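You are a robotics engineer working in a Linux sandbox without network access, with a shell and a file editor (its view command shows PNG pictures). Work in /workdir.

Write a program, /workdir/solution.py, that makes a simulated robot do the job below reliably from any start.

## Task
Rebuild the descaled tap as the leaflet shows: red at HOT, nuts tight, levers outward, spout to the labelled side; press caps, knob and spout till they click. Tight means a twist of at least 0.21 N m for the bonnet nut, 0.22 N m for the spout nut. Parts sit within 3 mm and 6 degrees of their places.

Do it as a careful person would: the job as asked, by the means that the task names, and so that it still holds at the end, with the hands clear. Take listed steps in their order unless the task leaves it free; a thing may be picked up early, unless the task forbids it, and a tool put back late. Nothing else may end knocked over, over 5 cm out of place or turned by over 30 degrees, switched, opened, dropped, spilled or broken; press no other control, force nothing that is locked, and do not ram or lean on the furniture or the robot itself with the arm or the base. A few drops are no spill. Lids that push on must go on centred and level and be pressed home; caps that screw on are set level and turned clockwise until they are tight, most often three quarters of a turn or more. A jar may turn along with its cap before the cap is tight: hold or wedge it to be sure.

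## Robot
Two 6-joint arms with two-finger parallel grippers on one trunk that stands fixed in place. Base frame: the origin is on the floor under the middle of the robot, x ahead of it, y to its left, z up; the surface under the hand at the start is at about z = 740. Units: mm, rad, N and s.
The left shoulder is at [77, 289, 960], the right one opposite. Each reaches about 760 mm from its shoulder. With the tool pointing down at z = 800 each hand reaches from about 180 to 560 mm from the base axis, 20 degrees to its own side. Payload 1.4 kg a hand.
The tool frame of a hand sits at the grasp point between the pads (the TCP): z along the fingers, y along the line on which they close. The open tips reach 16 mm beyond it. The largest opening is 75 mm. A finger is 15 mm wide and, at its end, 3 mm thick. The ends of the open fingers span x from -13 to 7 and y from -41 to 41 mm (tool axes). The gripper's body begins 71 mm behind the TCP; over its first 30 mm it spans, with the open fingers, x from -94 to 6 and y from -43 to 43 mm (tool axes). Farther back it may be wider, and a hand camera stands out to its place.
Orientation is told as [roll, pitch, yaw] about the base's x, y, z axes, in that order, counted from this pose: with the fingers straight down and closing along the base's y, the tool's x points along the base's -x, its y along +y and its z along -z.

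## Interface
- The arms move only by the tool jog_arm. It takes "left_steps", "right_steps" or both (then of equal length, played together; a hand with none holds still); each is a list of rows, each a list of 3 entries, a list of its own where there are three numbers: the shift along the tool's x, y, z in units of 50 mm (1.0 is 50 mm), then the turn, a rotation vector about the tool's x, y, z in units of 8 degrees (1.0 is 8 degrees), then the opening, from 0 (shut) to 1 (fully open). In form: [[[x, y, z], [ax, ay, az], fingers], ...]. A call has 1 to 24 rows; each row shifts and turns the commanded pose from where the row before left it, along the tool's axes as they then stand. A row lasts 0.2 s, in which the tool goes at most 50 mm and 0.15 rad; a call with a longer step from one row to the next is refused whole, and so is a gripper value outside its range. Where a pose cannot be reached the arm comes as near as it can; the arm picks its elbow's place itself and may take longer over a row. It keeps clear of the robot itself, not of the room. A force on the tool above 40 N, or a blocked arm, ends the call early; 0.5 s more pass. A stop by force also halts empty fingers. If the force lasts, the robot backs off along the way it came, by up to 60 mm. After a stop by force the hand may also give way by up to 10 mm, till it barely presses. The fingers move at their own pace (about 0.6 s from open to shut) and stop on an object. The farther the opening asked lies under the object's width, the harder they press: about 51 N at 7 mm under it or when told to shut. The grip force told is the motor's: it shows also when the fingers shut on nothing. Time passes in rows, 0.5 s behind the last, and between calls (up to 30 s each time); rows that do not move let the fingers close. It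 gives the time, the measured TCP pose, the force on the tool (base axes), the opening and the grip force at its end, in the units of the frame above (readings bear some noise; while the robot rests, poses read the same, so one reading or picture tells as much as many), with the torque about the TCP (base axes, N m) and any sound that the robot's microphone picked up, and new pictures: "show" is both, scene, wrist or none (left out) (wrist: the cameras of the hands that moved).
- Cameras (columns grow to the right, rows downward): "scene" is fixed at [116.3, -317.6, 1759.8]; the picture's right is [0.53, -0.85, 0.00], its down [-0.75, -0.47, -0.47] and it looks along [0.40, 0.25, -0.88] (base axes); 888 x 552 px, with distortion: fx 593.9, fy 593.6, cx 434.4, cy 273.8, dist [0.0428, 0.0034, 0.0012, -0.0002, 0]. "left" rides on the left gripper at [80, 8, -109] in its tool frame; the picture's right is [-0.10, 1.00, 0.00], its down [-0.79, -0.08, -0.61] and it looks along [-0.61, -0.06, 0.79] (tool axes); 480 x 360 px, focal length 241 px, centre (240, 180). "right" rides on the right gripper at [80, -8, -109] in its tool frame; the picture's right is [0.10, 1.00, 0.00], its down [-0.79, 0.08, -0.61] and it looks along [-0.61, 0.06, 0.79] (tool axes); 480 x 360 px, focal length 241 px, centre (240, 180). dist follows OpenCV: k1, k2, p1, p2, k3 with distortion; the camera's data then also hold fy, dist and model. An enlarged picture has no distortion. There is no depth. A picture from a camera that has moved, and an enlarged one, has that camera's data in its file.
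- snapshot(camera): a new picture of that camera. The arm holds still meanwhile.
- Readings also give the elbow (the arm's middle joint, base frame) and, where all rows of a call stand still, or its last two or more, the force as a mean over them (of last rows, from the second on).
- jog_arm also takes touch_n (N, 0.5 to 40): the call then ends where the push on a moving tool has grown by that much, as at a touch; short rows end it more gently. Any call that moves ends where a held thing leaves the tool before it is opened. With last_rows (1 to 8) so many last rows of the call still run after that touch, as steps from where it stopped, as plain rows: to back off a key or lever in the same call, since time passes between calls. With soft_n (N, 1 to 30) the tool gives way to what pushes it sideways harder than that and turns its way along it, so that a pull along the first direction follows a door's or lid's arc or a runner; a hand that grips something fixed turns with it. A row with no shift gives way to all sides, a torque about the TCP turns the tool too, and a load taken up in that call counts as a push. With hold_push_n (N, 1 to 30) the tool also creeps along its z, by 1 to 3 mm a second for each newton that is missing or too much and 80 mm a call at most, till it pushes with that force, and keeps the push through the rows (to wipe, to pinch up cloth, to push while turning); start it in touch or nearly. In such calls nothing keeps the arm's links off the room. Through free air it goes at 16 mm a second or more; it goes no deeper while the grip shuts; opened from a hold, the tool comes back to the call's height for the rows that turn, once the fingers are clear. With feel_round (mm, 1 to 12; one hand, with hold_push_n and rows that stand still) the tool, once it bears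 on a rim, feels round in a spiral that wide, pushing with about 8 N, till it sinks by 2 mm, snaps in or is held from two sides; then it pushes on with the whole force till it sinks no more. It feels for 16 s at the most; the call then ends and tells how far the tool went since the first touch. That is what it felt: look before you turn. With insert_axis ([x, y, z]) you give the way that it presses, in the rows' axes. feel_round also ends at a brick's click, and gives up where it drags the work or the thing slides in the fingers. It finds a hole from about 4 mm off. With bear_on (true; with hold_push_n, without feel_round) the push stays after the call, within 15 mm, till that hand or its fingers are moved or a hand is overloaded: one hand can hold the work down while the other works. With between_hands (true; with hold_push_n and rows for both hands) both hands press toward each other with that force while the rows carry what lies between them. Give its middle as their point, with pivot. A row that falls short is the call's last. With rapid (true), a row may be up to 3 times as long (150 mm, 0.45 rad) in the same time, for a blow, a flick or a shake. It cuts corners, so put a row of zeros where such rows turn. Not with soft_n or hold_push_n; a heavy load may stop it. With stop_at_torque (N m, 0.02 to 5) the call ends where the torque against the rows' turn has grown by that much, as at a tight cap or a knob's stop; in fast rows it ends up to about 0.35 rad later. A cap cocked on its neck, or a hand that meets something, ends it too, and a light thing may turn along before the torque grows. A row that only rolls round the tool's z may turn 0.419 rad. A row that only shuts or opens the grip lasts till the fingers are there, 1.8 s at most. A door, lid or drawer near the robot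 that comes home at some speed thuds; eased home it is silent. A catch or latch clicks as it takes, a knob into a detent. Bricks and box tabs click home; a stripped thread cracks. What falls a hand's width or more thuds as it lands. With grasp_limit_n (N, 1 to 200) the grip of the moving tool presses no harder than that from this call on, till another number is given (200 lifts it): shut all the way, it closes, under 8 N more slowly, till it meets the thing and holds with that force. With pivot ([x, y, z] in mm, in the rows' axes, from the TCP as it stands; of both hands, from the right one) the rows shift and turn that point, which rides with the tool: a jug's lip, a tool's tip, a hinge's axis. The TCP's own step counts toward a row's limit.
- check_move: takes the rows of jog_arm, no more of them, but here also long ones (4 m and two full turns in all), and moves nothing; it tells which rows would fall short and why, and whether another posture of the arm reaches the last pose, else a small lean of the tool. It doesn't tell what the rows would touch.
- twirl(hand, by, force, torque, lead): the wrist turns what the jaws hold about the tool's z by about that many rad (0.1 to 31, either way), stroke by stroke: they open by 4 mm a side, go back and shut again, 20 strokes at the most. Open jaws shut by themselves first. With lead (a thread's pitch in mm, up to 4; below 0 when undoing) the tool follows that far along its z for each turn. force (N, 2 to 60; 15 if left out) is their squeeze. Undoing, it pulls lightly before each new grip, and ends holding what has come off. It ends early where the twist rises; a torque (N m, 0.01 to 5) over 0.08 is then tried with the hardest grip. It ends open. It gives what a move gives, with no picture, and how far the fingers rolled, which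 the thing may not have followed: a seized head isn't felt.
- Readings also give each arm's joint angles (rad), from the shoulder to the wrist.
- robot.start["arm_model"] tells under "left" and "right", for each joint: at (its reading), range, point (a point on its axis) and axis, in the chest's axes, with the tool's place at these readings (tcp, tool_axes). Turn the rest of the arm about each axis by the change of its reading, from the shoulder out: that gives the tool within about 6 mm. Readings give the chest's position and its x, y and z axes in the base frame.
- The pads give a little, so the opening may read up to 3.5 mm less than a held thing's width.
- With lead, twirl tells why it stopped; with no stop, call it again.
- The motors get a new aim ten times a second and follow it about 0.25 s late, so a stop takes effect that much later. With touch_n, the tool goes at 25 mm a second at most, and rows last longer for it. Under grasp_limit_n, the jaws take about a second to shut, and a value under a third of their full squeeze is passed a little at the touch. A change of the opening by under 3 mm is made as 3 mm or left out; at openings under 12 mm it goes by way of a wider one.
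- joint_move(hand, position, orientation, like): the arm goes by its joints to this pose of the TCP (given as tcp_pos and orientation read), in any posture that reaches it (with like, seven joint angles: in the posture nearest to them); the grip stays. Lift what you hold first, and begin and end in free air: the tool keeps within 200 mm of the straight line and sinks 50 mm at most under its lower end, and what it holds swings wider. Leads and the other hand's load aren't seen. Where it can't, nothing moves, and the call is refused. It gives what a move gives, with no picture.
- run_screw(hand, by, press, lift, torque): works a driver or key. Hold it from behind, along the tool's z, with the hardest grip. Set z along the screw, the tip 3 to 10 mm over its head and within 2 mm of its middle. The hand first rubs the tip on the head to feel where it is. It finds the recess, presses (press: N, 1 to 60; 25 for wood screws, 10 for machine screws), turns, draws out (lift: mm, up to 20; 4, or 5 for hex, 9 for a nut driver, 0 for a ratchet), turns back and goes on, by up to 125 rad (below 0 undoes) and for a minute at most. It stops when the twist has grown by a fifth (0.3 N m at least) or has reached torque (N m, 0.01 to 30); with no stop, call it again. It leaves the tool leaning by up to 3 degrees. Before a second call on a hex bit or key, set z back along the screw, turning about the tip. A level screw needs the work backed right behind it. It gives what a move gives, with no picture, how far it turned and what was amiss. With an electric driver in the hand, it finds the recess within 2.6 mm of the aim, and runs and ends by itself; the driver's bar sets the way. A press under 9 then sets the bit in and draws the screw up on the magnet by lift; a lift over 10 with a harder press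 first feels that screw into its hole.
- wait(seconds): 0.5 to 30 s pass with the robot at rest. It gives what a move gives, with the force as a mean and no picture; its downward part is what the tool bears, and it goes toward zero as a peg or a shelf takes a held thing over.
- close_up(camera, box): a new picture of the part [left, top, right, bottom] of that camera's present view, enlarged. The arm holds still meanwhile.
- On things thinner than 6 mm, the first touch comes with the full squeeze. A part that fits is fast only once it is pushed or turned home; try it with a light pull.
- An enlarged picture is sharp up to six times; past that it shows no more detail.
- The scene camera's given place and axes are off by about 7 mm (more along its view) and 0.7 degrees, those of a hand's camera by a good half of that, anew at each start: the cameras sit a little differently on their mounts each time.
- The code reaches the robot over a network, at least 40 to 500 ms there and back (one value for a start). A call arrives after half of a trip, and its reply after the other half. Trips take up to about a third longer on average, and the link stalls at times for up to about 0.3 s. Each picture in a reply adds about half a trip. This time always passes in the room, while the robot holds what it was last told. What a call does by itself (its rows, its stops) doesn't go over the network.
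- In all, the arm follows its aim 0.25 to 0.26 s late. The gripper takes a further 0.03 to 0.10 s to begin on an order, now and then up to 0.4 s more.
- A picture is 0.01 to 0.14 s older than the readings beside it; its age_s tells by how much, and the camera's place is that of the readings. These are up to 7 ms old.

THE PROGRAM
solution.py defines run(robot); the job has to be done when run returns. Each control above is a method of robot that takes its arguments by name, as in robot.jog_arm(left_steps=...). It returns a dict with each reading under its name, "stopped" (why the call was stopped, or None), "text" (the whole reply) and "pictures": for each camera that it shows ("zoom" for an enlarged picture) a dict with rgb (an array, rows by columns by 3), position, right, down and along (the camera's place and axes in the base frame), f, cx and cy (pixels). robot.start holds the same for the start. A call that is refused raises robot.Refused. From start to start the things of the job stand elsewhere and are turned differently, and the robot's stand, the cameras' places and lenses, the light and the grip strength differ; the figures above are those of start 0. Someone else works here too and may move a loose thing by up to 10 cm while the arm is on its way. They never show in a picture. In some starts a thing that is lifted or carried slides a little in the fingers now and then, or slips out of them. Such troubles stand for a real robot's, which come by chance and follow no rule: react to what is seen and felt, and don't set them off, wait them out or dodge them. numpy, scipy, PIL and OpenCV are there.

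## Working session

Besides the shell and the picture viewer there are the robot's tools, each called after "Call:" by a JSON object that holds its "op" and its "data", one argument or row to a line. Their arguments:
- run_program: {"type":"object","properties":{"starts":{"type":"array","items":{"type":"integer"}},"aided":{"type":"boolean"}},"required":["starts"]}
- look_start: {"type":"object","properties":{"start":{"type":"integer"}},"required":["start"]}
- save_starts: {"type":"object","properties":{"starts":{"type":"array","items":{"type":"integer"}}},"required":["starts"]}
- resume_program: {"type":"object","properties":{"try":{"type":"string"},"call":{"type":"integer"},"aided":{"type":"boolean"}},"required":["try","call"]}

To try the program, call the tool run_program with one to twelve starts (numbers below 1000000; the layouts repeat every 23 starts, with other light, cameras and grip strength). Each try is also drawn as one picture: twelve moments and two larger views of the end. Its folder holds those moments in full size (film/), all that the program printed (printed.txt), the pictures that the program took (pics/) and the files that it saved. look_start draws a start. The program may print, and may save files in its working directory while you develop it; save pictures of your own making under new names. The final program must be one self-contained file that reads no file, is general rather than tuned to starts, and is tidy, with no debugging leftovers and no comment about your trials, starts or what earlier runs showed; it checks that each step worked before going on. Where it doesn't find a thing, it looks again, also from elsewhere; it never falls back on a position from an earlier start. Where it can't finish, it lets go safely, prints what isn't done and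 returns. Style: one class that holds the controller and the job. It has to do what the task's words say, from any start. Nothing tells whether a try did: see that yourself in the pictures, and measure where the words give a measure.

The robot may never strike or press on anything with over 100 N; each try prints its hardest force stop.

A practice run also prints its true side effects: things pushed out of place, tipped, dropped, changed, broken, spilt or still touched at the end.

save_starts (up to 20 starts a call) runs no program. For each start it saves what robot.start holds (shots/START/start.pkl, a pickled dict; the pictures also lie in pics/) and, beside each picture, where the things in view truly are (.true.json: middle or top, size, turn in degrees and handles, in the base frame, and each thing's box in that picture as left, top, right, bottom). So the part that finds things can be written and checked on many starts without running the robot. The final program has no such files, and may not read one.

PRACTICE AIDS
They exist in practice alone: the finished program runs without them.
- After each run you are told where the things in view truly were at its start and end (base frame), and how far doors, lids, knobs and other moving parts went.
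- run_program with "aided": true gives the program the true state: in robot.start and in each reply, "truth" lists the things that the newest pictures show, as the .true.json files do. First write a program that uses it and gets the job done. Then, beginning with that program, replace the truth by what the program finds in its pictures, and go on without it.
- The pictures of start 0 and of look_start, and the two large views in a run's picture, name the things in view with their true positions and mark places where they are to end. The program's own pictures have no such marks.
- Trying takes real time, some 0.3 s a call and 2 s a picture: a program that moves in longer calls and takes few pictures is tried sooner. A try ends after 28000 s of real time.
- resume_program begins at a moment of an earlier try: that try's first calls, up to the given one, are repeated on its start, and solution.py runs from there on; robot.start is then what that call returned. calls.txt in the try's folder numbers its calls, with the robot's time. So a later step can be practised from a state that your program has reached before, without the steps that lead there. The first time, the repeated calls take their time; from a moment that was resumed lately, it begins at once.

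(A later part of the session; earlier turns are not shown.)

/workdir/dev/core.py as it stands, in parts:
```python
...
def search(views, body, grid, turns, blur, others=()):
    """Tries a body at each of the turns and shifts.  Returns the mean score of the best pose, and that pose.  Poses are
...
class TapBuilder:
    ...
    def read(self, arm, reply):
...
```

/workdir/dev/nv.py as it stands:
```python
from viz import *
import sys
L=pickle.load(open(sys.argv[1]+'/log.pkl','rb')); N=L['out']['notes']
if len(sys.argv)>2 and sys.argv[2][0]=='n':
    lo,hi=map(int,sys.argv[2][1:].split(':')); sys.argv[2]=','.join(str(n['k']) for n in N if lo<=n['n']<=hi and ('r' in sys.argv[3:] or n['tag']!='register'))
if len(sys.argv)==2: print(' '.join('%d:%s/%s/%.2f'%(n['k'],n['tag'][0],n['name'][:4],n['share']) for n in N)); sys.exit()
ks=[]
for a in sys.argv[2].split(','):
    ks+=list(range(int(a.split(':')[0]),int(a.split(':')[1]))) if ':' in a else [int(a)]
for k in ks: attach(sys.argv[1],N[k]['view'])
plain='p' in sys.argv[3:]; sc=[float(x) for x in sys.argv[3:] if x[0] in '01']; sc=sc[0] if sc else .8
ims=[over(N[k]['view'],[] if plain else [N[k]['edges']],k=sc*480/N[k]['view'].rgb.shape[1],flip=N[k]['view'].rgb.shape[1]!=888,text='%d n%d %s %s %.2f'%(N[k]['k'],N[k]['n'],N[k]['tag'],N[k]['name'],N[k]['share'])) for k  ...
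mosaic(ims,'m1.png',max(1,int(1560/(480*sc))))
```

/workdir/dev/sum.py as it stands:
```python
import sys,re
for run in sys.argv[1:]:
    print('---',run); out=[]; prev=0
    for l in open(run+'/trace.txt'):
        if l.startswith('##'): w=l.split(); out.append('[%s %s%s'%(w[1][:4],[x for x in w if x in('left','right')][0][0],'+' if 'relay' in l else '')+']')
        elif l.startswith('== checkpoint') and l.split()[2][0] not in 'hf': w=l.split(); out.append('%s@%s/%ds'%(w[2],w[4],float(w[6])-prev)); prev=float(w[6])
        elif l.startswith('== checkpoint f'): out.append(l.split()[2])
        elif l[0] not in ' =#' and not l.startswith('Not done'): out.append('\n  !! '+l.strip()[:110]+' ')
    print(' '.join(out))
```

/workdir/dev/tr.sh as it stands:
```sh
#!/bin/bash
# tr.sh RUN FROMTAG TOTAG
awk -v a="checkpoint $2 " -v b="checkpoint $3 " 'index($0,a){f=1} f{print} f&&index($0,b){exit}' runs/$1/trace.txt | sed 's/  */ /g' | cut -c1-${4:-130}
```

Call:
{"op": "run_program", "data": {
  "starts": [23,24,25,26,27,28,29,30,31,32,33,34],
  "aided": true
}}

```text
start 23: the program ran to its end; ended at 933 s after 518 calls; force stops 0; side effects: tap washer hot is still touched; picture: runs/054_start23/film.png
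truly, at the start (base frame, mm): trim ring middle [369.0, -192.0, 744.0], turned -80.0 degrees; trim ring middle [371.0, -320.0, 744.0], turned -101.0 degrees; trim ring middle [384.0, -412.0, 744.0], turned -81.0 degrees; seat washer middle [444.0, 128.0, 745.0], turned -129.0 degrees; red cartridge middle [585.0, 220.0, 791.0], turned -90.0 degrees; valve bell middle [466.0, -293.0, 761.0], turned -101.0 degrees; tap lever middle [586.0, -317.0, 746.0], turned -84.0 degrees; seat washer middle [404.0, 152.0, 745.0], turned -96.0 degrees; blue cartridge middle [585.0, 275.0, 791.0], turned -90.0 degrees; valve bell middle [478.0, -440.0, 761.0], turned -72.0 degrees; tap lever middle [613.0, -439.0, 746.0], turned -103.0 degrees; spout seal middle [362.0, 84.0, 745.0], turned -57.0 degrees; lift rod middle [585.0, 165.0, 785.0], turned -90.0 degrees; bonnet nut middle [483.0, 173.0, 747.0], turned -93.0 degrees; red index cap middle [537.0, -397.0, 746.0], turned -108.0 degrees; bonnet nut middle [518.0, 233.0, 747.0], turned -111.0 degrees
truly, at the end (base frame, mm): trim ring middle [520.0, -25.0, 794.0], turned -27.0 degrees; trim ring middle [519.0, -176.0, 794.0], turned -83.0 degrees; trim ring middle [519.0, -100.0, 794.0], turned -67.0 degrees; seat washer middle [467.0, -189.0, 1151.0], turned -135.0 degrees; red cartridge middle [585.0, 220.0, 791.0], turned -90.0 degrees; valve bell middle [466.0, -293.0, 761.0], turned -101.0 degrees; tap lever middle [586.0, -317.0, 746.0], turned -84.0 degrees; seat washer middle [520.0, -25.0, 801.0], turned -103.0 degrees; blue cartridge middle [585.0, 275.0, 791.0], turned -90.0 degrees; valve bell middle [478.0, -440.0, 761.0], turned -72.0 degrees; tap lever middle [613.0, -439.0, 746.0], turned -103.0 degrees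; spout seal middle [520.0, -100.0, 811.0], turned -89.0 degrees; lift rod middle [585.0, 165.0, 785.0], turned -90.0 degrees; bonnet nut middle [483.0, 173.0, 747.0], turned -93.0 degrees; red index cap middle [537.0, -397.0, 746.0], turned -108.0 degrees; bonnet nut middle [518.0, 233.0, 747.0], turned -111.0 degrees
washer: a pose is out of reach | Stopped: the washer could not be fitted. | The right hand could not be taken away: a pose is out of reach. | Not done: fit a washer, fit the red cartridge, fit the blue cartridge, fit a bonnet nut, f
calls 518 sim t 933.1 real 1043 cpu 133

start 24: the program ran to its end; ended at 3075 s after 1619 calls; force stops 0; side effects: none; picture: runs/054_start24/film.png
truly, at the start (base frame, mm): trim ring middle [373.0, -230.0, 744.0], turned -107.0 degrees; trim ring middle [363.0, -357.0, 744.0], turned -91.0 degrees; trim ring middle [411.0, -479.0, 744.0], turned -71.0 degrees; seat washer middle [353.0, 28.0, 745.0], turned -93.0 degrees; red cartridge middle [585.0, 220.0, 791.0], turned -90.0 degrees; valve bell middle [587.0, -268.0, 761.0], turned -83.0 degrees; tap lever middle [673.0, -278.0, 746.0], turned -60.0 degrees; seat washer middle [402.0, 138.0, 745.0], turned -100.0 degrees; blue cartridge middle [585.0, 275.0, 791.0], turned -90.0 degrees; valve bell middle [464.0, -372.0, 761.0], turned -80.0 degrees; tap lever middle [622.0, -400.0, 746.0], turned -102.0 degrees; spout seal middle [397.0, 54.0, 745.0], turned -74.0 degrees; lift rod middle [585.0, 165.0, 785.0], turned -90.0 degrees; bonnet nut middle [476.0, 181.0, 747.0], turned -130.0 degrees; red index cap middle [537.0, -374.0, 746.0], turned -54.0 degrees; bonnet nut middle [461.0, 275.0, 747.0], turned -109.0 degrees
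truly, at the end (base frame, mm): trim ring middle [520.0, -176.0, 794.0], turned -105.0 degrees; trim ring middle [520.0, -25.0, 794.0], turned -48.0 degrees; trim ring middle [520.0, -100.0, 794.0], turned -38.0 degrees; valve bell middle [519.0, -176.0, 819.0], turned -59.0 degrees; tap lever middle [520.0, 2.0, 846.0], turned 88.0 degrees; valve bell middle [519.0, -24.0, 819.0], turned -39.0 degrees; tap lever middle [520.0, -203.0, 846.0], turned -89.0 degrees; spout seal middle [520.0, -100.0, 811.0], turned -90.0 degrees; lift rod middle [553.0, -100.0, 835.0], turned -100.0 degrees; red index cap middle [520.0, -24.0, 860.0], turned -14.0 degrees; blue index cap middle [520.0, -176.0, 860.0], turned -75.0 degrees; spout nut middle [520.0, -100.0, 818.0], turned -41.0 degrees; swan neck spout middle [473.0, -100.0, 894.0], turned -90.0 degrees; rod knob middle [553.0, -100.0, 882.0], turned -57.0 degrees
The tap is rebuilt.
calls 1619 sim t 3074.6 real 2797 cpu 272

start 25: the program ran to its end; ended at 2337 s after 1003 calls; force stops 1, the hardest at 40 N; side effects: tap hub on the floor; picture: runs/054_start25/film.png
truly, at the start (base frame, mm): trim ring middle [372.0, -281.0, 744.0], turned -95.0 degrees; trim ring middle [384.0, -354.0, 744.0], turned -68.0 degrees; trim ring middle [389.0, -428.0, 744.0], turned -91.0 degrees; seat washer middle [360.0, 155.0, 745.0], turned -118.0 degrees; red cartridge middle [585.0, 220.0, 791.0], turned -90.0 degrees; valve bell middle [467.0, -313.0, 761.0], turned -100.0 degrees; tap lever middle [640.0, -301.0, 746.0], turned -110.0 degrees; seat washer middle [365.0, 201.0, 745.0], turned -69.0 degrees; blue cartridge middle [585.0, 275.0, 791.0], turned -90.0 degrees; valve bell middle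 [474.0, -417.0, 761.0], turned -106.0 degrees; tap lever middle [586.0, -469.0, 746.0], turned -95.0 degrees; spout seal middle [362.0, -52.0, 745.0], turned -80.0 degrees; lift rod middle [585.0, 165.0, 785.0], turned -90.0 degrees; bonnet nut middle [474.0, 178.0, 747.0], turned -80.0 degrees; red index cap middle [582.0, -399.0, 746.0], turned -109.0 degrees; bonnet nut middle [459.0, 291.0, 747.0], turned -118.0 degrees
truly, at the end (base frame, mm): trim ring middle [519.0, -24.0, 794.0], turned -68.0 degrees; trim ring middle [520.0, -100.0, 794.0], turned -62.0 degrees; trim ring middle [519.0, -176.0, 794.0], turned -54.0 degrees; red cartridge middle [520.0, -24.0, 833.0], turned -118.0 degrees; valve bell middle [467.0, -313.0, 761.0], turned -100.0 degrees; tap lever middle [640.0, -301.0, 746.0], turned -110.0 degrees; blue cartridge middle [520.0, -176.0, 833.0], turned -135.0 degrees; valve bell middle [474.0, -417.0, 761.0], turned -106.0 degrees; tap lever middle [586.0, -469.0, 746.0], turned -95.0 degrees; spout seal middle [520.0, -100.0, 811.0], turned -93.0 degrees; bonnet nut middle [520.0, -176.0, 821.0], turned -43.0 degrees; red index cap middle [582.0, -399.0, 746.0], turned -109.0 degrees; bonnet nut middle [520.0, -24.0, 821.0], turned -87.0 degrees; blue index cap middle [533.0, -345.0, 746.0], turned -70.0 degrees; spout nut middle [-1108.0, -52.0, 18.0], turned -16.0 degrees; swan neck spout middle [535.0, 110.0, 832.0], turned -90.0 degrees
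spout nut: the arm stopped: stopped in row 8 (right hand): the held thing left the tool; t | spout nut: no grip reaches it | Stopped: the spout nut could not be fitted. | Not done: fit a spout nut, fit a bell, fit a bell, fit a lever, fit a lever, fit the red c
calls 1003 sim t 2336.6 real 2163 cpu 391

start 26: the program ran to its end; ended at 3010 s after 1862 calls; force stops 0; side effects: none; picture: runs/054_start26/film.png
truly, at the start (base frame, mm): trim ring middle [398.0, -146.0, 744.0], turned -117.0 degrees; trim ring middle [378.0, -332.0, 744.0], turned -69.0 degrees; trim ring middle [364.0, -454.0, 744.0], turned -86.0 degrees; seat washer middle [378.0, 158.0, 745.0], turned -77.0 degrees; red cartridge middle [585.0, 220.0, 791.0], turned -90.0 degrees; valve bell middle [458.0, -272.0, 761.0], turned -86.0 degrees; tap lever middle [630.0, -273.0, 746.0], turned -88.0 degrees; seat washer middle [404.0, 97.0, 745.0], turned -121.0 degrees; blue cartridge middle [585.0, 275.0, 791.0], turned -90.0 degrees; valve bell middle [463.0, -377.0, 761.0], turned -128.0 degrees; tap lever middle [688.0, -367.0, 746.0], turned -109.0 degrees; spout seal middle [360.0, -12.0, 745.0], turned -68.0 degrees; lift rod middle [585.0, 165.0, 785.0], turned -90.0 degrees; bonnet nut middle [465.0, 180.0, 747.0], turned -93.0 degrees; red index cap middle [402.0, -262.0, 746.0], turned -74.0 degrees; bonnet nut middle [385.0, 242.0, 747.0], turned -121.0 degrees
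truly, at the end (base frame, mm): trim ring middle [521.0, -25.0, 794.0], turned -69.0 degrees; trim ring middle [520.0, -175.0, 794.0], turned -50.0 degrees; trim ring middle [520.0, -101.0, 794.0], turned -63.0 degrees; valve bell middle [520.0, -177.0, 819.0], turned -91.0 degrees; tap lever middle [520.0, -203.0, 846.0], turned -90.0 degrees; valve bell middle [520.0, -25.0, 819.0], turned -86.0 degrees; tap lever middle [520.0, 2.0, 846.0], turned 89.0 degrees; spout seal middle [520.0, -100.0, 811.0], turned -90.0 degrees; lift rod middle [553.0, -101.0, 835.0], turned -84.0 degrees; red index cap middle [520.0, -24.0, 860.0], turned -49.0 degrees; blue index cap middle [520.0, -176.0, 860.0], turned -51.0 degrees; spout nut middle [520.0, -100.0, 818.0], turned -20.0 degrees; swan neck spout middle [473.0, -101.0, 894.0], turned -89.0 degrees; rod knob middle [553.0, -101.0, 882.0], turned -93.0 degrees
bonnet nut: it is not where it was | rod: it does not go home | The tap is rebuilt.
calls 1862 sim t 3010.3 real 2788 cpu 295

start 27: the program ran to its end; ended at 3039 s after 1704 calls; force stops 0; side effects: none; picture: runs/054_start27/film.png
truly, at the start (base frame, mm): trim ring middle [406.0, -224.0, 744.0], turned -99.0 degrees; trim ring middle [378.0, -322.0, 744.0], turned -89.0 degrees; trim ring middle [421.0, -468.0, 744.0], turned -68.0 degrees; seat washer middle [407.0, 106.0, 745.0], turned -110.0 degrees; red cartridge middle [585.0, 220.0, 791.0], turned -90.0 degrees; valve bell middle [456.0, -318.0, 761.0], turned -94.0 degrees; tap lever middle [654.0, -234.0, 746.0], turned -107.0 degrees; seat washer middle [395.0, 159.0, 745.0], turned -57.0 degrees; blue cartridge middle [585.0, 275.0, 791.0], turned -90.0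 degrees; valve bell middle [466.0, -394.0, 761.0], turned -99.0 degrees; tap lever middle [647.0, -447.0, 746.0], turned -127.0 degrees; spout seal middle [421.0, 46.0, 745.0], turned -59.0 degrees; lift rod middle [585.0, 165.0, 785.0], turned -90.0 degrees; bonnet nut middle [490.0, 169.0, 747.0], turned -106.0 degrees; red index cap middle [553.0, -404.0, 746.0], turned -92.0 degrees; bonnet nut middle [437.0, 271.0, 747.0], turned -120.0 degrees
truly, at the end (base frame, mm): trim ring middle [520.0, -101.0, 794.0], turned -101.0 degrees; trim ring middle [520.0, -24.0, 794.0], turned -55.0 degrees; trim ring middle [520.0, -176.0, 794.0], turned -29.0 degrees; valve bell middle [519.0, -24.0, 819.0], turned -63.0 degrees; tap lever middle [519.0, -202.0, 846.0], turned -91.0 degrees; valve bell middle [519.0, -176.0, 819.0], turned -69.0 degrees; tap lever middle [519.0, 2.0, 846.0], turned 91.0 degrees; spout seal middle [519.0, -100.0, 811.0], turned -85.0 degrees; lift rod middle [553.0, -100.0, 835.0], turned -85.0 degrees; red index cap middle [520.0, -24.0, 860.0], turned -50.0 degrees; blue index cap middle [520.0, -176.0, 860.0], turned -61.0 degrees; spout nut middle [520.0, -100.0, 818.0], turned -37.0 degrees; swan neck spout middle [473.0, -100.0, 894.0], turned -90.0 degrees; rod knob middle [553.0, -100.0, 882.0], turned -83.0 degrees
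bonnet nut: the arm stopped: stopped in row 6 (left hand): the held thing left the tool; t | The tap is rebuilt.
calls 1704 sim t 3039.2 real 2828 cpu 284

start 28: the program ran to its end; ended at 947 s after 531 calls; force stops 0; side effects: tap washer cold is still touched; picture: runs/054_start28/film.png
truly, at the start (base frame, mm): trim ring middle [374.0, -210.0, 744.0], turned -93.0 degrees; trim ring middle [388.0, -364.0, 744.0], turned -84.0 degrees; trim ring middle [405.0, -453.0, 744.0], turned -75.0 degrees; seat washer middle [420.0, 91.0, 745.0], turned -67.0 degrees; red cartridge middle [585.0, 220.0, 791.0], turned -90.0 degrees; valve bell middle [471.0, -296.0, 761.0], turned -105.0 degrees; tap lever middle [610.0, -320.0, 746.0], turned -115.0 degrees; seat washer middle [389.0, 213.0, 745.0], turned -73.0 degrees; blue cartridge middle [585.0, 275.0, 791.0], turned -90.0 degrees; valve bell middle [483.0, -419.0, 761.0], turned -103.0 degrees; tap lever middle [596.0, -455.0, 746.0], turned -119.0 degrees; spout seal middle [356.0, 32.0, 745.0], turned -78.0 degrees; lift rod middle [585.0, 165.0, 785.0], turned -90.0 degrees; bonnet nut middle [502.0, 175.0, 747.0], turned -80.0 degrees; red index cap middle [599.0, -241.0, 746.0], turned -62.0 degrees; bonnet nut middle [387.0, 261.0, 747.0], turned -94.0 degrees
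truly, at the end (base frame, mm): trim ring middle [519.0, -176.0, 794.0], turned -88.0 degrees; trim ring middle [519.0, -25.0, 794.0], turned -41.0 degrees; trim ring middle [520.0, -100.0, 794.0], turned -56.0 degrees; seat washer middle [520.0, -24.0, 801.0], turned -83.0 degrees; red cartridge middle [585.0, 220.0, 791.0], turned -90.0 degrees; valve bell middle [471.0, -296.0, 761.0], turned -105.0 degrees; tap lever middle [610.0, -320.0, 746.0], turned -115.0 degrees; seat washer middle [341.0, -22.0, 859.0], turned -104.0 degrees; blue cartridge middle [585.0, 275.0, 791.0], turned -90.0 degrees; valve bell middle [483.0, -419.0, 761.0], turned -103.0 degrees; tap lever middle [596.0, -455.0, 746.0], turned -119.0 degrees; spout seal middle [520.0, -100.0, 811.0], turned -119.0 degrees; lift rod middle [585.0, 165.0, 785.0], turned -90.0 degrees; bonnet nut middle [502.0, 175.0, 747.0], turned -80.0 degrees; red index cap middle [599.0, -241.0, 746.0], turned -62.0 degrees; bonnet nut middle [387.0, 261.0, 747.0], turned -94.0 degrees
ring: it is not where it was | washer: a pose is out of reach | Stopped: the washer could not be fitted. | The right hand could not be taken away: a pose is out of reach. | Not done: fit a washer, fit the red cartridge, fit the blue cartridge, fit a bonnet nut, f
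calls 531 sim t 946.5 real 1060 cpu 135

start 29: the program ran to its end; ended at 3321 s after 1759 calls; force stops 0; side effects: none; picture: runs/054_start29/film.png
truly, at the start (base frame, mm): trim ring middle [383.0, -271.0, 744.0], turned -58.0 degrees; trim ring middle [367.0, -350.0, 744.0], turned -99.0 degrees; trim ring middle [372.0, -433.0, 744.0], turned -73.0 degrees; seat washer middle [382.0, 63.0, 745.0], turned -99.0 degrees; red cartridge middle [585.0, 220.0, 791.0], turned -90.0 degrees; valve bell middle [480.0, -318.0, 761.0], turned -86.0 degrees; tap lever middle [604.0, -273.0, 746.0], turned -53.0 degrees; seat washer middle [375.0, 212.0, 745.0], turned -101.0 degrees; blue cartridge middle [585.0, 275.0, 791.0], turned -90.0 degrees; valve bell middle [455.0, -396.0, 761.0], turned -85.0 degrees; tap lever middle [684.0, -421.0, 746.0], turned -102.0 degrees; spout seal middle [419.0, 105.0, 745.0], turned -100.0 degrees; lift rod middle [585.0, 165.0, 785.0], turned -90.0 degrees; bonnet nut middle [464.0, 183.0, 747.0], turned -113.0 degrees; red index cap middle [525.0, -403.0, 746.0], turned -74.0 degrees; bonnet nut middle [437.0, 284.0, 747.0], turned -92.0 degrees
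truly, at the end (base frame, mm): trim ring middle [520.0, -176.0, 794.0], turned -49.0 degrees; trim ring middle [520.0, -24.0, 794.0], turned -59.0 degrees; trim ring middle [519.0, -101.0, 794.0], turned -25.0 degrees; valve bell middle [519.0, -176.0, 819.0], turned -64.0 degrees; tap lever middle [520.0, -202.0, 846.0], turned -90.0 degrees; valve bell middle [520.0, -24.0, 819.0], turned -37.0 degrees; tap lever middle [520.0, 2.0, 846.0], turned 89.0 degrees; spout seal middle [520.0, -100.0, 811.0], turned -98.0 degrees; lift rod middle [553.0, -100.0, 835.0], turned -86.0 degrees; red index cap middle [520.0, -24.0, 860.0], turned -30.0 degrees; blue index cap middle [520.0, -176.0, 860.0], turned -29.0 degrees; spout nut middle [520.0, -100.0, 818.0], turned -91.0 degrees; swan neck spout middle [473.0, -100.0, 894.0], turned -90.0 degrees; rod knob middle [553.0, -100.0, 882.0], turned -49.0 degrees
spout nut: it cannot be seen on its post | cap: it cannot be seen in the hand | rod: it is not where it was | spout: it is not where it was | The tap is rebuilt.
calls 1759 sim t 3320.6 real 2998 cpu 298

start 30: the program ran to its end; ended at 3771 s after 1833 calls; force stops 0; side effects: none; picture: runs/054_start30/film.png
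truly, at the start (base frame, mm): trim ring middle [372.0, -146.0, 744.0], turned -100.0 degrees; trim ring middle [377.0, -278.0, 744.0], turned -93.0 degrees; trim ring middle [364.0, -396.0, 744.0], turned -83.0 degrees; seat washer middle [368.0, 144.0, 745.0], turned -63.0 degrees; red cartridge middle [585.0, 220.0, 791.0], turned -90.0 degrees; valve bell middle [464.0, -280.0, 761.0], turned -93.0 degrees; tap lever middle [582.0, -303.0, 746.0], turned -96.0 degrees; seat washer middle [424.0, 119.0, 745.0], turned -66.0 degrees; blue cartridge middle [585.0, 275.0, 791.0], turned -90.0 degrees; valve bell middle [470.0, -414.0, 761.0], turned -92.0 degrees; tap lever middle [634.0, -413.0, 746.0], turned -90.0 degrees; spout seal middle [406.0, 22.0, 745.0], turned -77.0 degrees; lift rod middle [585.0, 165.0, 785.0], turned -90.0 degrees; bonnet nut middle [513.0, 203.0, 747.0], turned -105.0 degrees; red index cap middle [520.0, -352.0, 746.0], turned -78.0 degrees; bonnet nut middle [455.0, 233.0, 747.0], turned -81.0 degrees
truly, at the end (base frame, mm): trim ring middle [520.0, -24.0, 794.0], turned -82.0 degrees; trim ring middle [520.0, -176.0, 794.0], turned -84.0 degrees; trim ring middle [520.0, -100.0, 794.0], turned -70.0 degrees; valve bell middle [519.0, -24.0, 819.0], turned -65.0 degrees; tap lever middle [519.0, -203.0, 846.0], turned -92.0 degrees; valve bell middle [520.0, -177.0, 819.0], turned -65.0 degrees; tap lever middle [520.0, 2.0, 846.0], turned 89.0 degrees; spout seal middle [520.0, -100.0, 811.0], turned -94.0 degrees; lift rod middle [553.0, -100.0, 835.0], turned -87.0 degrees; red index cap middle [520.0, -24.0, 860.0], turned -43.0 degrees; blue index cap middle [520.0, -176.0, 860.0], turned -105.0 degrees; spout nut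 middle [520.0, -100.0, 818.0], turned -53.0 degrees; swan neck spout middle [473.0, -100.0, 894.0], turned -90.0 degrees; rod knob middle [553.0, -100.0, 882.0], turned -30.0 degrees
seal: the arm stopped: stopped in row 5 (right hand): the held thing left the tool; the co | bonnet nut: it is not where it was | lever: it is not where it was | The tap is rebuilt.
calls 1833 sim t 3770.9 real 3128 cpu 284

start 31: the program ran to its end; ended at 2838 s after 1709 calls; force stops 0; side effects: none; picture: runs/054_start31/film.png
truly, at the start (base frame, mm): trim ring middle [389.0, -277.0, 744.0], turned -92.0 degrees; trim ring middle [382.0, -348.0, 744.0], turned -96.0 degrees; trim ring middle [376.0, -450.0, 744.0], turned -76.0 degrees; seat washer middle [371.0, 58.0, 745.0], turned -115.0 degrees; red cartridge middle [585.0, 220.0, 791.0], turned -90.0 degrees; valve bell middle [407.0, -190.0, 761.0], turned -75.0 degrees; tap lever middle [589.0, -262.0, 746.0], turned -114.0 degrees; seat washer middle [460.0, 237.0, 745.0], turned -61.0 degrees; blue cartridge middle [585.0, 275.0, 791.0], turned -90.0 degrees; valve bell middle [463.0, -330.0, 761.0], turned -109.0 degrees; tap lever middle [646.0, -420.0, 746.0], turned -71.0 degrees; spout seal middle [416.0, 43.0, 745.0], turned -76.0 degrees; lift rod middle [585.0, 165.0, 785.0], turned -90.0 degrees; bonnet nut middle [490.0, 179.0, 747.0], turned -113.0 degrees; red index cap middle [529.0, -398.0, 746.0], turned -73.0 degrees; bonnet nut middle [383.0, 250.0, 747.0], turned -112.0 degrees
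truly, at the end (base frame, mm): trim ring middle [520.0, -176.0, 794.0], turned -80.0 degrees; trim ring middle [520.0, -100.0, 794.0], turned -93.0 degrees; trim ring middle [520.0, -25.0, 794.0], turned -20.0 degrees; valve bell middle [520.0, -24.0, 819.0], turned -63.0 degrees; tap lever middle [519.0, -202.0, 846.0], turned -91.0 degrees; valve bell middle [519.0, -176.0, 819.0], turned -92.0 degrees; tap lever middle [520.0, 2.0, 846.0], turned 90.0 degrees; spout seal middle [519.0, -101.0, 811.0], turned -98.0 degrees; lift rod middle [553.0, -100.0, 835.0], turned -102.0 degrees; red index cap middle [520.0, -24.0, 860.0], turned -32.0 degrees; blue index cap middle [520.0, -176.0, 860.0], turned -63.0 degrees; spout nut middle [520.0, -100.0, 818.0], turned -35.0 degrees; swan neck spout middle [473.0, -99.0, 894.0], turned -91.0 degrees; rod knob middle [553.0, -100.0, 882.0], turned -38.0 degrees
The tap is rebuilt.
calls 1709 sim t 2838.1 real 2780 cpu 275

start 32: the program ran to its end; ended at 3514 s after 1632 calls; force stops 0; side effects: none; picture: runs/054_start32/film.png
truly, at the start (base frame, mm): trim ring middle [394.0, -260.0, 744.0], turned -94.0 degrees; trim ring middle [432.0, -346.0, 744.0], turned -78.0 degrees; trim ring middle [374.0, -425.0, 744.0], turned -106.0 degrees; seat washer middle [463.0, 193.0, 745.0], turned -121.0 degrees; red cartridge middle [585.0, 220.0, 791.0], turned -90.0 degrees; valve bell middle [387.0, -184.0, 761.0], turned -84.0 degrees; tap lever middle [597.0, -286.0, 746.0], turned -114.0 degrees; seat washer middle [378.0, 146.0, 745.0], turned -109.0 degrees; blue cartridge middle [585.0, 275.0, 791.0], turned -90.0 degrees; valve bell middle [483.0, -421.0, 761.0], turned -88.0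 degrees; tap lever middle [631.0, -457.0, 746.0], turned -128.0 degrees; spout seal middle [429.0, -3.0, 745.0], turned -87.0 degrees; lift rod middle [585.0, 165.0, 785.0], turned -90.0 degrees; bonnet nut middle [443.0, 64.0, 747.0], turned -84.0 degrees; red index cap middle [620.0, -381.0, 746.0], turned -52.0 degrees; bonnet nut middle [415.0, 280.0, 747.0], turned -92.0 degrees
truly, at the end (base frame, mm): trim ring middle [520.0, -100.0, 794.0], turned -105.0 degrees; trim ring middle [520.0, -177.0, 794.0], turned -56.0 degrees; trim ring middle [520.0, -24.0, 794.0], turned -49.0 degrees; valve bell middle [520.0, -25.0, 819.0], turned -70.0 degrees; tap lever middle [520.0, -202.0, 846.0], turned -90.0 degrees; valve bell middle [520.0, -176.0, 819.0], turned -52.0 degrees; tap lever middle [519.0, 2.0, 846.0], turned 91.0 degrees; spout seal middle [520.0, -100.0, 811.0], turned -83.0 degrees; lift rod middle [553.0, -100.0, 835.0], turned -101.0 degrees; bonnet nut middle [520.0, -24.0, 821.0], turned -27.0 degrees; red index cap middle [520.0, -25.0, 860.0], turned -9.0 degrees; blue index cap middle [520.0, -176.0, 860.0], turned -75.0 degrees; spout nut middle [520.0, -100.0, 818.0], turned -35.0 degrees; swan neck spout middle [473.0, -100.0, 894.0], turned -90.0 degrees; rod knob middle [553.0, -100.0, 882.0], turned -56.0 degrees
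The tap is rebuilt.
calls 1632 sim t 3513.4 real 3031 cpu 257

start 33: the program ran to its end; ended at 3289 s after 1637 calls; force stops 0; side effects: none; picture: runs/054_start33/film.png
truly, at the start (base frame, mm): trim ring middle [398.0, -164.0, 744.0], turned -67.0 degrees; trim ring middle [375.0, -358.0, 744.0], turned -106.0 degrees; trim ring middle [395.0, -459.0, 744.0], turned -76.0 degrees; seat washer middle [381.0, 133.0, 745.0], turned -70.0 degrees; red cartridge middle [585.0, 220.0, 791.0], turned -90.0 degrees; valve bell middle [461.0, -276.0, 761.0], turned -89.0 degrees; tap lever middle [613.0, -253.0, 746.0], turned -107.0 degrees; seat washer middle [489.0, 204.0, 745.0], turned -74.0 degrees; blue cartridge middle [585.0, 275.0, 791.0], turned -90.0 degrees; valve bell middle [479.0, -398.0, 761.0], turned -105.0 degrees; tap lever middle [584.0, -389.0, 746.0], turned -93.0 degrees; spout seal middle [421.0, 90.0, 745.0], turned -110.0 degrees; lift rod middle [585.0, 165.0, 785.0], turned -90.0 degrees; bonnet nut middle [444.0, 178.0, 747.0], turned -96.0 degrees; red index cap middle [625.0, -353.0, 746.0], turned -86.0 degrees; bonnet nut middle [449.0, 290.0, 747.0], turned -125.0 degrees
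truly, at the end (base frame, mm): trim ring middle [520.0, -24.0, 794.0], turned -34.0 degrees; trim ring middle [520.0, -176.0, 794.0], turned -84.0 degrees; trim ring middle [521.0, -100.0, 794.0], turned -112.0 degrees; valve bell middle [519.0, -176.0, 819.0], turned -62.0 degrees; tap lever middle [520.0, -202.0, 846.0], turned -90.0 degrees; valve bell middle [520.0, -24.0, 819.0], turned -57.0 degrees; tap lever middle [519.0, 2.0, 846.0], turned 91.0 degrees; spout seal middle [520.0, -100.0, 811.0], turned -141.0 degrees; lift rod middle [553.0, -100.0, 835.0], turned -87.0 degrees; red index cap middle [520.0, -24.0, 860.0], turned -47.0 degrees; blue index cap middle [520.0, -176.0, 860.0], turned -90.0 degrees; spout nut middle [520.0, -100.0, 818.0], turned -18.0 degrees; swan neck spout middle [473.0, -101.0, 894.0], turned -88.0 degrees; rod knob middle [553.0, -100.0, 882.0], turned -71.0 degrees
washer: it cannot be seen in the hand | The tap is rebuilt.
calls 1637 sim t 3289.0 real 2874 cpu 264

start 34: the program ran to its end; ended at 1643 s after 644 calls; force stops 0; side effects: none; picture: runs/054_start34/film.png
truly, at the start (base frame, mm): trim ring middle [439.0, -279.0, 744.0], turned -92.0 degrees; trim ring middle [405.0, -359.0, 744.0], turned -84.0 degrees; trim ring middle [382.0, -438.0, 744.0], turned -98.0 degrees; seat washer middle [372.0, 21.0, 745.0], turned -84.0 degrees; red cartridge middle [585.0, 220.0, 791.0], turned -90.0 degrees; valve bell middle [407.0, -206.0, 761.0], turned -93.0 degrees; tap lever middle [631.0, -253.0, 746.0], turned -112.0 degrees; seat washer middle [350.0, 102.0, 745.0], turned -100.0 degrees; blue cartridge middle [585.0, 275.0, 791.0], turned -90.0 degrees; valve bell middle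 [471.0, -435.0, 761.0], turned -103.0 degrees; tap lever middle [635.0, -431.0, 746.0], turned -119.0 degrees; spout seal middle [446.0, 162.0, 745.0], turned -86.0 degrees; lift rod middle [585.0, 165.0, 785.0], turned -90.0 degrees; bonnet nut middle [497.0, 172.0, 747.0], turned -93.0 degrees; red index cap middle [477.0, -375.0, 746.0], turned -88.0 degrees; bonnet nut middle [441.0, 250.0, 747.0], turned -124.0 degrees
truly, at the end (base frame, mm): trim ring middle [519.0, -176.0, 794.0], turned -80.0 degrees; trim ring middle [520.0, -100.0, 794.0], turned -64.0 degrees; trim ring middle [520.0, -25.0, 794.0], turned -44.0 degrees; seat washer middle [372.0, 21.0, 745.0], turned -84.0 degrees; red cartridge middle [585.0, 220.0, 791.0], turned -90.0 degrees; valve bell middle [407.0, -206.0, 761.0], turned -93.0 degrees; tap lever middle [631.0, -253.0, 746.0], turned -112.0 degrees; seat washer middle [350.0, 102.0, 745.0], turned -100.0 degrees; blue cartridge middle [585.0, 275.0, 791.0], turned -90.0 degrees; valve bell middle [471.0, -435.0, 761.0], turned -103.0 degrees; tap lever middle [635.0, -431.0, 746.0], turned -119.0 degrees; spout seal middle [516.0, -105.0, 819.0], turned -123.0 degrees; lift rod middle [585.0, 165.0, 785.0], turned -90.0 degrees; bonnet nut middle [497.0, 172.0, 747.0], turned -93.0 degrees; red index cap middle [477.0, -375.0, 746.0], turned -88.0 degrees; bonnet nut middle [441.0, 250.0, 747.0], turned -124.0 degrees
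seal: it is not on its post | Stopped: the seal could not be fitted. | Not done: fit a seal, fit a washer, fit a washer, fit the red cartridge, fit the blue cart
calls 644 sim t 1642.5 real 1381 cpu 271
```

```bash
cd /workdir; python3 dev/sum.py runs/054_start23 runs/054_start28 runs/054_start34 | cut -c1-400; dev/tr.sh 054_start23 4 xx 140 | head -70
```

```text
--- runs/054_start23
cal@102/301s [ring l] 0@147/74s [ring r] 1@190/69s [ring r] 2@228/55s [seal r] 3@391/208s [wash r] 4@431/75s [wash r] 
  !! washer: a pose is out of reach  f503 
  !! washer: a pose is out of reach  f505 
  !! washer: a pose is out of reach  f510 
  !! washer: a pose is out of reach  f512 
  !! washer: a pose is out of reach  f514 
  !! washer: a pose is out of reach  f516 
  !! washer: a pose is out of reach  f518 
  !! Stopped: the washer could not be fitted.  
  !! The right hand could not be taken away: a pose is out of reach. 
--- runs/054_start28
cal@100/288s [ring l] 
  !! ring: it is not where it was  f106 [ring r] 0@159/108s [ring r] 1@196/54s [ring r] 2@234/53s [seal r] 3@398/203s [wash r] 4@432/63s [wash r] 
  !! washer: a pose is out of reach  f510 
  !! washer: a pose is out of reach  f512 
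  !! washer: a pose is out of reach  f519 
  !! washer: a pose is out of reach  f521 
  !! washer: a pose is out of reach  f524 
  !! washer: a pose is out of reach  f526 
  !! washer: a pose is out of reach  f529 
  !! Stopped: the washer could not be fitted.  
  !! The right hand could not be taken away: a pose is out of reach. 
--- runs/054_start34
cal@102/307s [ring r] 0@138/54s [ring r] 1@173/55s [ring r] 2@210/53s [seal l] 
  !! seal: it is not on its post  f262 
  !! Stopped: the seal could not be fitted. 
== checkpoint 4 call 431 t 784.4
## washer right tipped 0 ('right', 44, 0) yaw 18 15 call 431
 take 1 [439.24 125.68 742.18] [-3.55 -1.18 38.05 -0.04 0.17 0.49]
 take 0.35 [439.89 124.81 742.8 ] [-1.19 0.66 13.51 0.03 0.06 -0.03]
 take 0.07 [439.37 124.63 742.58] [-0.17 0.49 3.46 0.03 -0.02 0.1 ]
 settled [-0.31 -0.29 0.55 -0.08 -0.05 -0.39]
 [447] jog_arm stopped in row 3 (right hand): the held thing left the tool; the commanded pose is now the measured one []
 width 13.3 4.9
 held cam [ 0.92 -1.02 -0.5 ] grip change [ 2.22 0.79 1.24 -0.3 -0.33 -0. ] [0.81]
 line_up 80 h 9.7 [-1.06 2.21 -5.66 0.58 -0.16 -0.07]
 held cam [-0.18 0.09 -0.6 ] grip change [ 0.45 0.15 -0.1 -0.33 0.3 -0. ] [0.78]
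 line_up 80 h 3.1 [ 0.19 -1.26 -0. -0.28 -0.75 0.24]
 held cam [-0. 0.26 -0.47] grip change [ 0.04 0.03 0.03 -0.36 0.3 -0. ] [0.8]
 line_up 80 h 3.1 [ 0.11 -0.72 -0. 0.51 -0.93 0.02]
 dip lead 27 left -3.1 [-1. -0.4 1.1]
 held cam [0.18 0.23 0.12] grip change [ 3.9 0.97 -13.36 -2.9 11.53 0.14] [0.58 0.77]
 gate 80 at -15.4 [ 3.34 1.53 0. 9.52 12.58 0. ]
 held cam [-0.35 -0.17 -1.62] grip change [-0.31 -1.32 -5.07 0.73 0.01 -0. ] [0.74]
 line_up 80 h -8.0 [ -1.23 0.28 12. 2.77 -12.72 -0.28]
 held cam [ 0.24 -1.06 -0.31] grip change [ 1.34 2.05 -15.4 -2.13 6.74 0.07] [0.31 0.7 ]
 line_up 80 h -9.2 [-2.12 -1.39 13.15 1.57 -7.09 0.13]
 held cam [-0.33 -0.22 -0.11] grip change [ 2.32 -0.01 -15.25 -2.25 6.52 0.07] [0.35 0.54]
 line_up 80 h -9.2 [-2.04 -0.66 13.18 2.03 -6.33 0.05]
 held cam [-0.25 -0.1 0.07] grip change [ 2.16 0.05 -14. -1.64 7.56 0.13] [0.38 0.7 ]
 line_up 80 h -9.0 [-2.32 -0. 13. 1.96 -7.39 0.03]
 held cam [-0.67 0.07 -0.34] grip change [ 3.47 0.47 -13.74 -0.91 1.63 0. ] [0.48 0.61]
 line_up 80 h -9.7 [-2.89 -0.48 13.7 0.79 -1.56 0.11]
 held cam [ 1.02 -0.62 -0.11] grip change [ 0.83 1.91 -12.04 -1.35 5.75 0.1 ] [0.38 0.65]
 line_up 80 h -9.1 [-2.22 -1.41 13.05 2.25 -5.62 -0.06]
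 held cam [0. 0. 0.] grip change [ 2.16 1.15 -11.11 -3.21 11.53 0.27] [0.4 0.65]
 line_up 80 h -8.2 [ -0.92 -2.48 12.17 3.25 -11.65 -0.3 ]
washer: a pose is out of reach
== checkpoint f503 call 503 t 901.1
washer: a pose is out of reach
== checkpoint f505 call 505 t 906.0
washer: a pose is out of reach
== checkpoint f510 call 510 t 918.2
washer: a pose is out of reach
== checkpoint f512 call 512 t 921.9
washer: a pose is out of reach
== checkpoint f514 call 514 t 925.6
washer: a pose is out of reach
== checkpoint f516 call 516 t 929.3
washer: a pose is out of reach
== checkpoint f518 call 518 t 933.1
Stopped: the washer could not be fitted.
The right hand could not be taken away: a pose is out of reach.
Not done: fit a washer, fit the red cartridge, fit the blue cartridge, fit a bonnet nut, fit a bonnet nut, fit a spout nut, fit a bell, fit 
```

```bash
cd /workdir && python3 - <<'E'
import pickle
L=pickle.load(open('runs/054_start23/log.pkl','rb'))
for e in L['log']:
    if 455<=e['n']<=475:
        r=e['reply']; t=[x for x in (r.get('truth') or []) if 'washer' in x['name'] and x['centre'][1]<-100]
        print(e['n'],e['name'],r.get('right_width'),[(x['centre'],x.get('tilt')) for x in t])
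E
python3 dev/nv.py runs/054_start23 n460:468 0.8
```

```text
455 close_up None [([522.0, -178.0, 835.0], 0)]
456 close_up None [([522.0, -178.0, 835.0], 0)]
457 jog_arm 13.3 [([520.0, -178.0, 825.0], 1)]
458 jog_arm 13.3 [([520.0, -175.0, 828.0], 1)]
459 jog_arm 13.3 [([520.0, -176.0, 828.0], 1)]
460 jog_arm 13.3 [([521.0, -175.0, 828.0], 1)]
461 close_up None [([521.0, -175.0, 828.0], 1)]
462 close_up None [([521.0, -175.0, 828.0], 1)]
463 jog_arm 13.3 [([521.0, -175.0, 828.0], 1)]
464 close_up None [([521.0, -175.0, 828.0], 1)]
465 close_up None [([521.0, -175.0, 828.0], 1)]
466 jog_arm 13.3 [([519.0, -176.0, 823.0], 1)]
467 close_up None [([519.0, -176.0, 823.0], 1)]
468 close_up None [([519.0, -176.0, 823.0], 1)]
469 jog_arm 13.3 [([519.0, -176.0, 836.0], 1)]
470 close_up None [([519.0, -176.0, 836.0], 1)]
471 close_up None [([518.0, -176.0, 836.0], 1)]
472 jog_arm 13.3 [([513.0, -180.0, 843.0], 13)]
473 jog_arm 13.3 [([514.0, -178.0, 849.0], 13)]
474 jog_arm 13.3 [([514.0, -178.0, 849.0], 13)]
475 jog_arm 13.3 [([513.0, -178.0, 849.0], 13)]
```

View /workdir/m1.png

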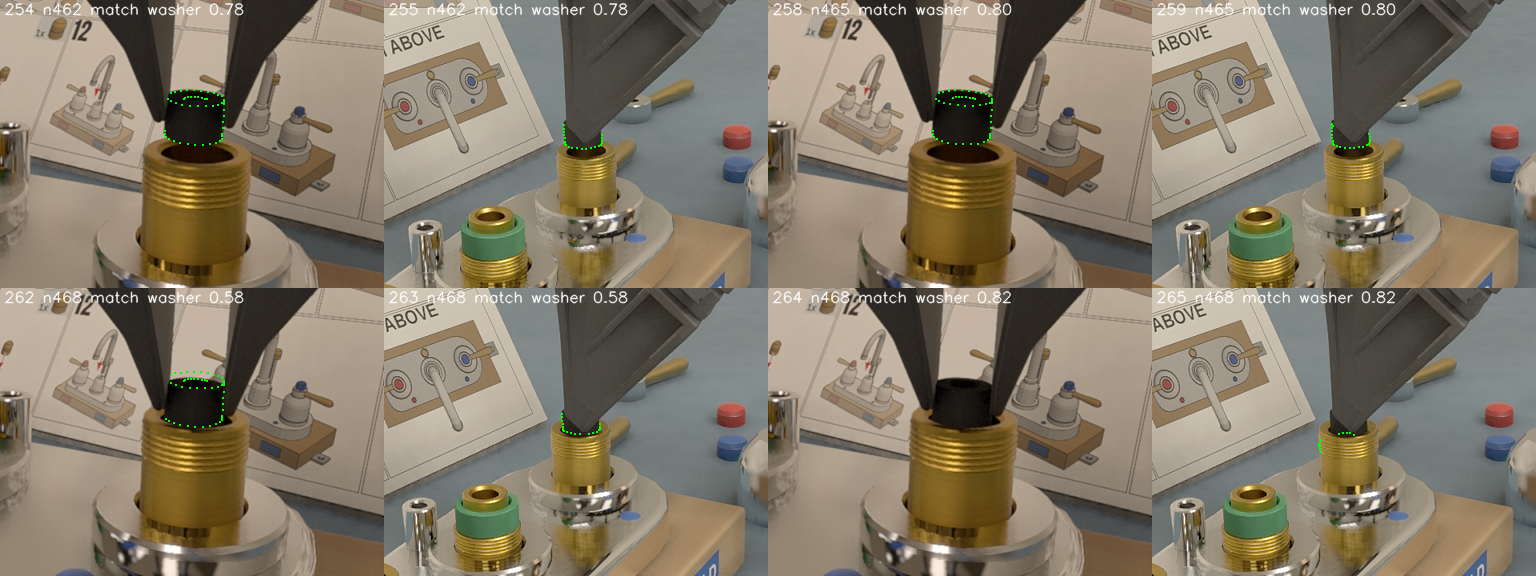

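```bash
cd /workdir && dev/tr.sh 054_start34 2 f262 140 | tail -22; cat > dev/tt.py <<'E'
import pickle,sys
L=pickle.load(open('/workdir/runs/'+sys.argv[1]+'/log.pkl','rb')); lo,hi=int(sys.argv[3]),int(sys.argv[4]); last=None
for e in L['log']:
    if lo<=e['n']<=hi:
        r=e['reply']; t=[x for x in (r.get('truth') or []) if sys.argv[2] in x['name']]
        s=(r.get('left_width'),r.get('right_width'),[([int(c) for c in x['centre']],x.get('tilt'),x.get('yaw')) for x in t])
        if e['name'] in('jog_arm','joint_move') or s[2]!=(last or s)[2]: print(e['n'],e['name'][:3],*s)
        last=s
E
python3 dev/tt.py 054_start34 seal 238 262
```

```text
== checkpoint 2 call 210 t 470.9
## seal left tipped 0 ('left', 38, 0) yaw -21 -42 call 210
 take 1 [452.74 149.85 740.31] [-3.34 -1.93 38.36 0.26 0.64 -0.78]
 take 0.35 [452. 150.73 739.34] [-0.88 -1.76 11.99 0.14 0.56 -0.3 ]
 take 0.07 [452.53 150.41 739.04] [-0.85 -1.09 1.42 0.12 0.37 -0.34]
 settled [-0.42 -0.3 0.58 0.67 0.27 0.04]
 width 17.5 2.4
 held cam [-0.39 1.28 -0.31] grip change [ 0.47 -0.2 1.25 0.19 -0.13 0. ] [0.87]
 line_up 80 h 19.4 [ -1.42 -0.4 -15.38 0.45 0.87 -0.2 ]
 held cam [-0.07 1.15 -2.09] grip change [-0.15 0.23 1.63 -0.27 -1.01 -0. ] [0.85]
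 line_up 80 h 0.5 [ 0.55 -0.24 3.46 0.08 0.06 -0.1 ]
 held cam [-0.4 1.03 -1.96] grip change [-0.04 -0.08 -0.01 -0.12 -0.04 -0. ] [0.9]
 line_up 80 h 4.2 [ 0.72 0.01 -0. 0.02 -0.23 -0.17]
 dip lead 27 left 7.3 [-2.1 1. 0.9]
 dip lead 34 left 0.4 [-4.3 2.9 1.5]
 held cam [-0.07 0.35 0.19] grip change [ 0.11 -0.09 0.05 -0.26 -0.54 -0. ] [0.92]
 gate 80 at -0.2 [-0.41 -0.1 0. 0.05 0.12 -0. ]
== checkpoint h255 call 255 t 553.9
 placed [ -0.41 -0.1 13.84 0.05 0.12 -40.53] [0.33 0.45 0.49 0.44 0.32 0.34 0. ]
 placed [ -0.41 -0.1 13.84 0.05 0.12 -40.53] [0.45 0.5 0.56 0.56 0.45 0.44 0. ]
seal: it is not on its post
== checkpoint f262 call 262 t 564.1
240 jog 17.5 74.9 [([523, -103, 834], 1, -109.0)]
241 jog 17.5 74.9 [([523, -102, 833], 1, -109.0)]
242 jog 17.5 74.9 [([521, -102, 830], 0, -108.0)]
243 jog 17.5 74.9 [([520, -101, 829], 1, -108.0)]
244 jog 17.5 74.9 [([520, -101, 829], 0, -109.0)]
247 jog 17.5 74.9 [([520, -101, 829], 0, -109.0)]
248 jog 17.5 74.9 [([520, -100, 825], 0, -109.0)]
251 jog 18.2 74.9 [([520, -100, 825], 0, -110.0)]
252 jog 24.3 74.9 [([519, -101, 823], 9, -118.0)]
253 jog 25.8 74.9 [([516, -105, 819], 49, -123.0)]
254 jog 41.0 74.9 [([516, -105, 819], 49, -123.0)]
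255 jog 41.0 74.9 [([516, -105, 819], 49, -123.0)]
258 jog 74.9 74.9 [([516, -105, 819], 49, -123.0)]
259 jog 74.9 74.9 [([516, -105, 819], 49, -123.0)]
260 jog 74.9 74.9 [([516, -105, 819], 49, -123.0)]
```

```bash
cd /workdir && python3 - <<'E'
import pickle,re,glob,numpy as np
np.set_printoptions(precision=1,suppress=True,linewidth=200)
for r in sorted(glob.glob('runs/054*')):
    T=open(r+'/trace.txt').read(); T=T[T.index('## seal'):]; h=re.search(r'checkpoint h(\d+)',T); seg=T[:h.start()]; n=int(h.group(1))
    hd=re.findall(r'## seal (\w+).*?, (\d+), 0\) yaw \S+ (\S+)',seg)[-1]; g=re.findall(r'gate 80 at (\S+) \[(.*?)\]',seg); yaw=np.radians(float(hd[2]))
    R=np.array([[np.cos(yaw),np.sin(yaw)],[-np.sin(yaw),np.cos(yaw)]]); off=R@np.array(g[-1][1].split(),float)[:2]
    p=np.array(re.search(r'placed \[(.*?)\]',T[h.start():]).group(1).split(),float); low=R@np.array([p[4],-p[3]])
    L=pickle.load(open(r+'/log.pkl','rb')); seq=[]
    for e in L['log']:
        if n-5<=e['n']<n and e['name']=='jog_arm':
            t=[x for x in e['reply']['truth'] if 'seal' in x['name']]; seq.append('%.1f:%s/%s'%(e['reply'][hd[0]+'_width'],int(t[0]['centre'][2])-820,t[0]['tilt']))
    n3=re.search(r'checkpoint 3 call (\d+)',T)
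    print(r[-2:],hd[0][0],hd[1],'tries',len(g),'h',g[-1][0],'off(fwd,left)',off,'low',low,'z',p[2],*seq,n3 and int(n3.group(1))-n)
E
```

```text
23 r 14 tries 1 h 0.3 off(fwd,left) [ 0.3 -0.3] low [ -7.4 -11. ] z 11.05 20.3:5/1 23.0:3/10 26.1:2/12 41.3:2/12 121
24 r 14 tries 1 h -0.1 off(fwd,left) [ 0.4 -0. ] low [ 0.8 -2.3] z 12.42 18.3:5/0 23.6:4/3 26.6:4/3 40.5:4/3 98
25 r 14 tries 1 h -0.3 off(fwd,left) [ 0.2 -0.4] low [-0.2  7.8] z 11.83 20.2:5/0 23.2:3/8 26.2:3/8 41.3:3/8 51
26 r 14 tries 1 h -0.0 off(fwd,left) [-0.8  0.1] low [-3.5 -7.8] z 11.95 19.8:5/1 23.0:3/8 26.2:3/8 41.0:3/8 125
27 r 14 tries 1 h 0.2 off(fwd,left) [ 0.4 -0.1] low [ -3.1 -21.2] z 10.45 20.5:5/2 23.5:2/15 26.5:1/22 40.5:1/22 88
28 r 20 tries 1 h -0.3 off(fwd,left) [0.  0.6] low [-2.  13.6] z 11.09 19.8:5/1 23.1:3/9 26.1:2/14 40.9:2/14 126
29 r 32 tries 1 h 0.2 off(fwd,left) [0.1 0. ] low [0.4 4.6] z 12.67 18.4:5/1 23.5:4/5 26.5:4/5 40.5:4/5 30
30 r 14 tries 1 h -0.1 off(fwd,left) [-0.2 -0.1] low [ -4.9 -13.1] z 11.42 20.5:5/0 23.8:3/9 26.6:2/14 40.7:2/14 88
31 r 14 tries 1 h 0.4 off(fwd,left) [ 0.8 -0. ] low [ 4.8 18.8] z 10.59 20.3:5/1 23.5:3/9 26.7:2/20 40.6:2/20 90
32 r 20 tries 1 h -0.1 off(fwd,left) [-0.1  0.2] low [-3.8 -5.5] z 12.01 20.2:5/0 23.4:3/6 26.5:3/6 41.4:3/6 28
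33 r 32 tries 1 h -0.2 off(fwd,left) [ 0.3 -0.4] low [  4.  -21.2] z 10.16 20.0:5/0 23.0:3/8 26.0:1/22 41.2:1/22 85
34 l 38 tries 1 h -0.2 off(fwd,left) [-0.2 -0.3] low [0.1 0. ] z 13.84 18.2:5/0 24.3:3/9 25.8:-1/49 41.0:-1/49 None
```

```bash
cd /workdir && dev/tr.sh 054_start25 9 xx 150 | head -30; python3 - <<'E'
import re
T=open('/workdir/runs/054_start25/trace.txt').read(); print(re.findall(r'checkpoint (9|f\d+) call (\d+)',T))
E
```

```text
== checkpoint 9 call 873 t 1822.7
## spout nut right tipped 0 ('right', 14, 0) yaw -27 39 call 873
 take 1 [ 441.83 -491.74 741.95] [ 2.75 -0.69 41.2 -0.29 -0.36 -0.5 ]
 take 0.35 [ 441.33 -492.65 742.09] [ 1.27 0.41 15.11 0.06 -0.28 -0.08]
 take 0.07 [ 441.39 -493.69 741.8 ] [ 0.19 0.71 3.14 -0.18 -0.25 -0.15]
 settled [ 0.07 -0.12 0.48 -0.69 0.04 0.2 ]
 width 34.6 40.0
 [887] jog_arm stopped in row 8 (right hand): the held thing left the tool; the commanded pose is now the measured one ['heard: thud, thud']
spout nut: the arm stopped: stopped in row 8 (right hand): the held thing left the tool; the commanded pose is now the measured one
== checkpoint f887 call 887 t 1852.5
 [888] joint_move ['heard: thud, thud, thud']
 found spout nut [774.2 -53. 756. ] 90 119 1.48
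spout nut: no grip reaches it
== checkpoint f984 call 984 t 2198.1
spout nut: no grip reaches it
== checkpoint f987 call 987 t 2225.2
spout nut: no grip reaches it
== checkpoint f990 call 990 t 2246.8
spout nut: no grip reaches it
== checkpoint f993 call 993 t 2268.3
spout nut: no grip reaches it
== checkpoint f996 call 996 t 2289.5
spout nut: no grip reaches it
== checkpoint f999 call 999 t 2310.7
Stopped: the spout nut could not be fitted.
Not done: fit a spout nut, fit a bell, fit a bell, fit a lever, fit a lever, fit the red cap, fit the blue cap, fit a rod, fit a knob, fit a spout.
[('9', '873'), ('f887', '887'), ('f984', '984'), ('f987', '987'), ('f990', '990'), ('f993', '993'), ('f996', '996'), ('f999', '999')]
```

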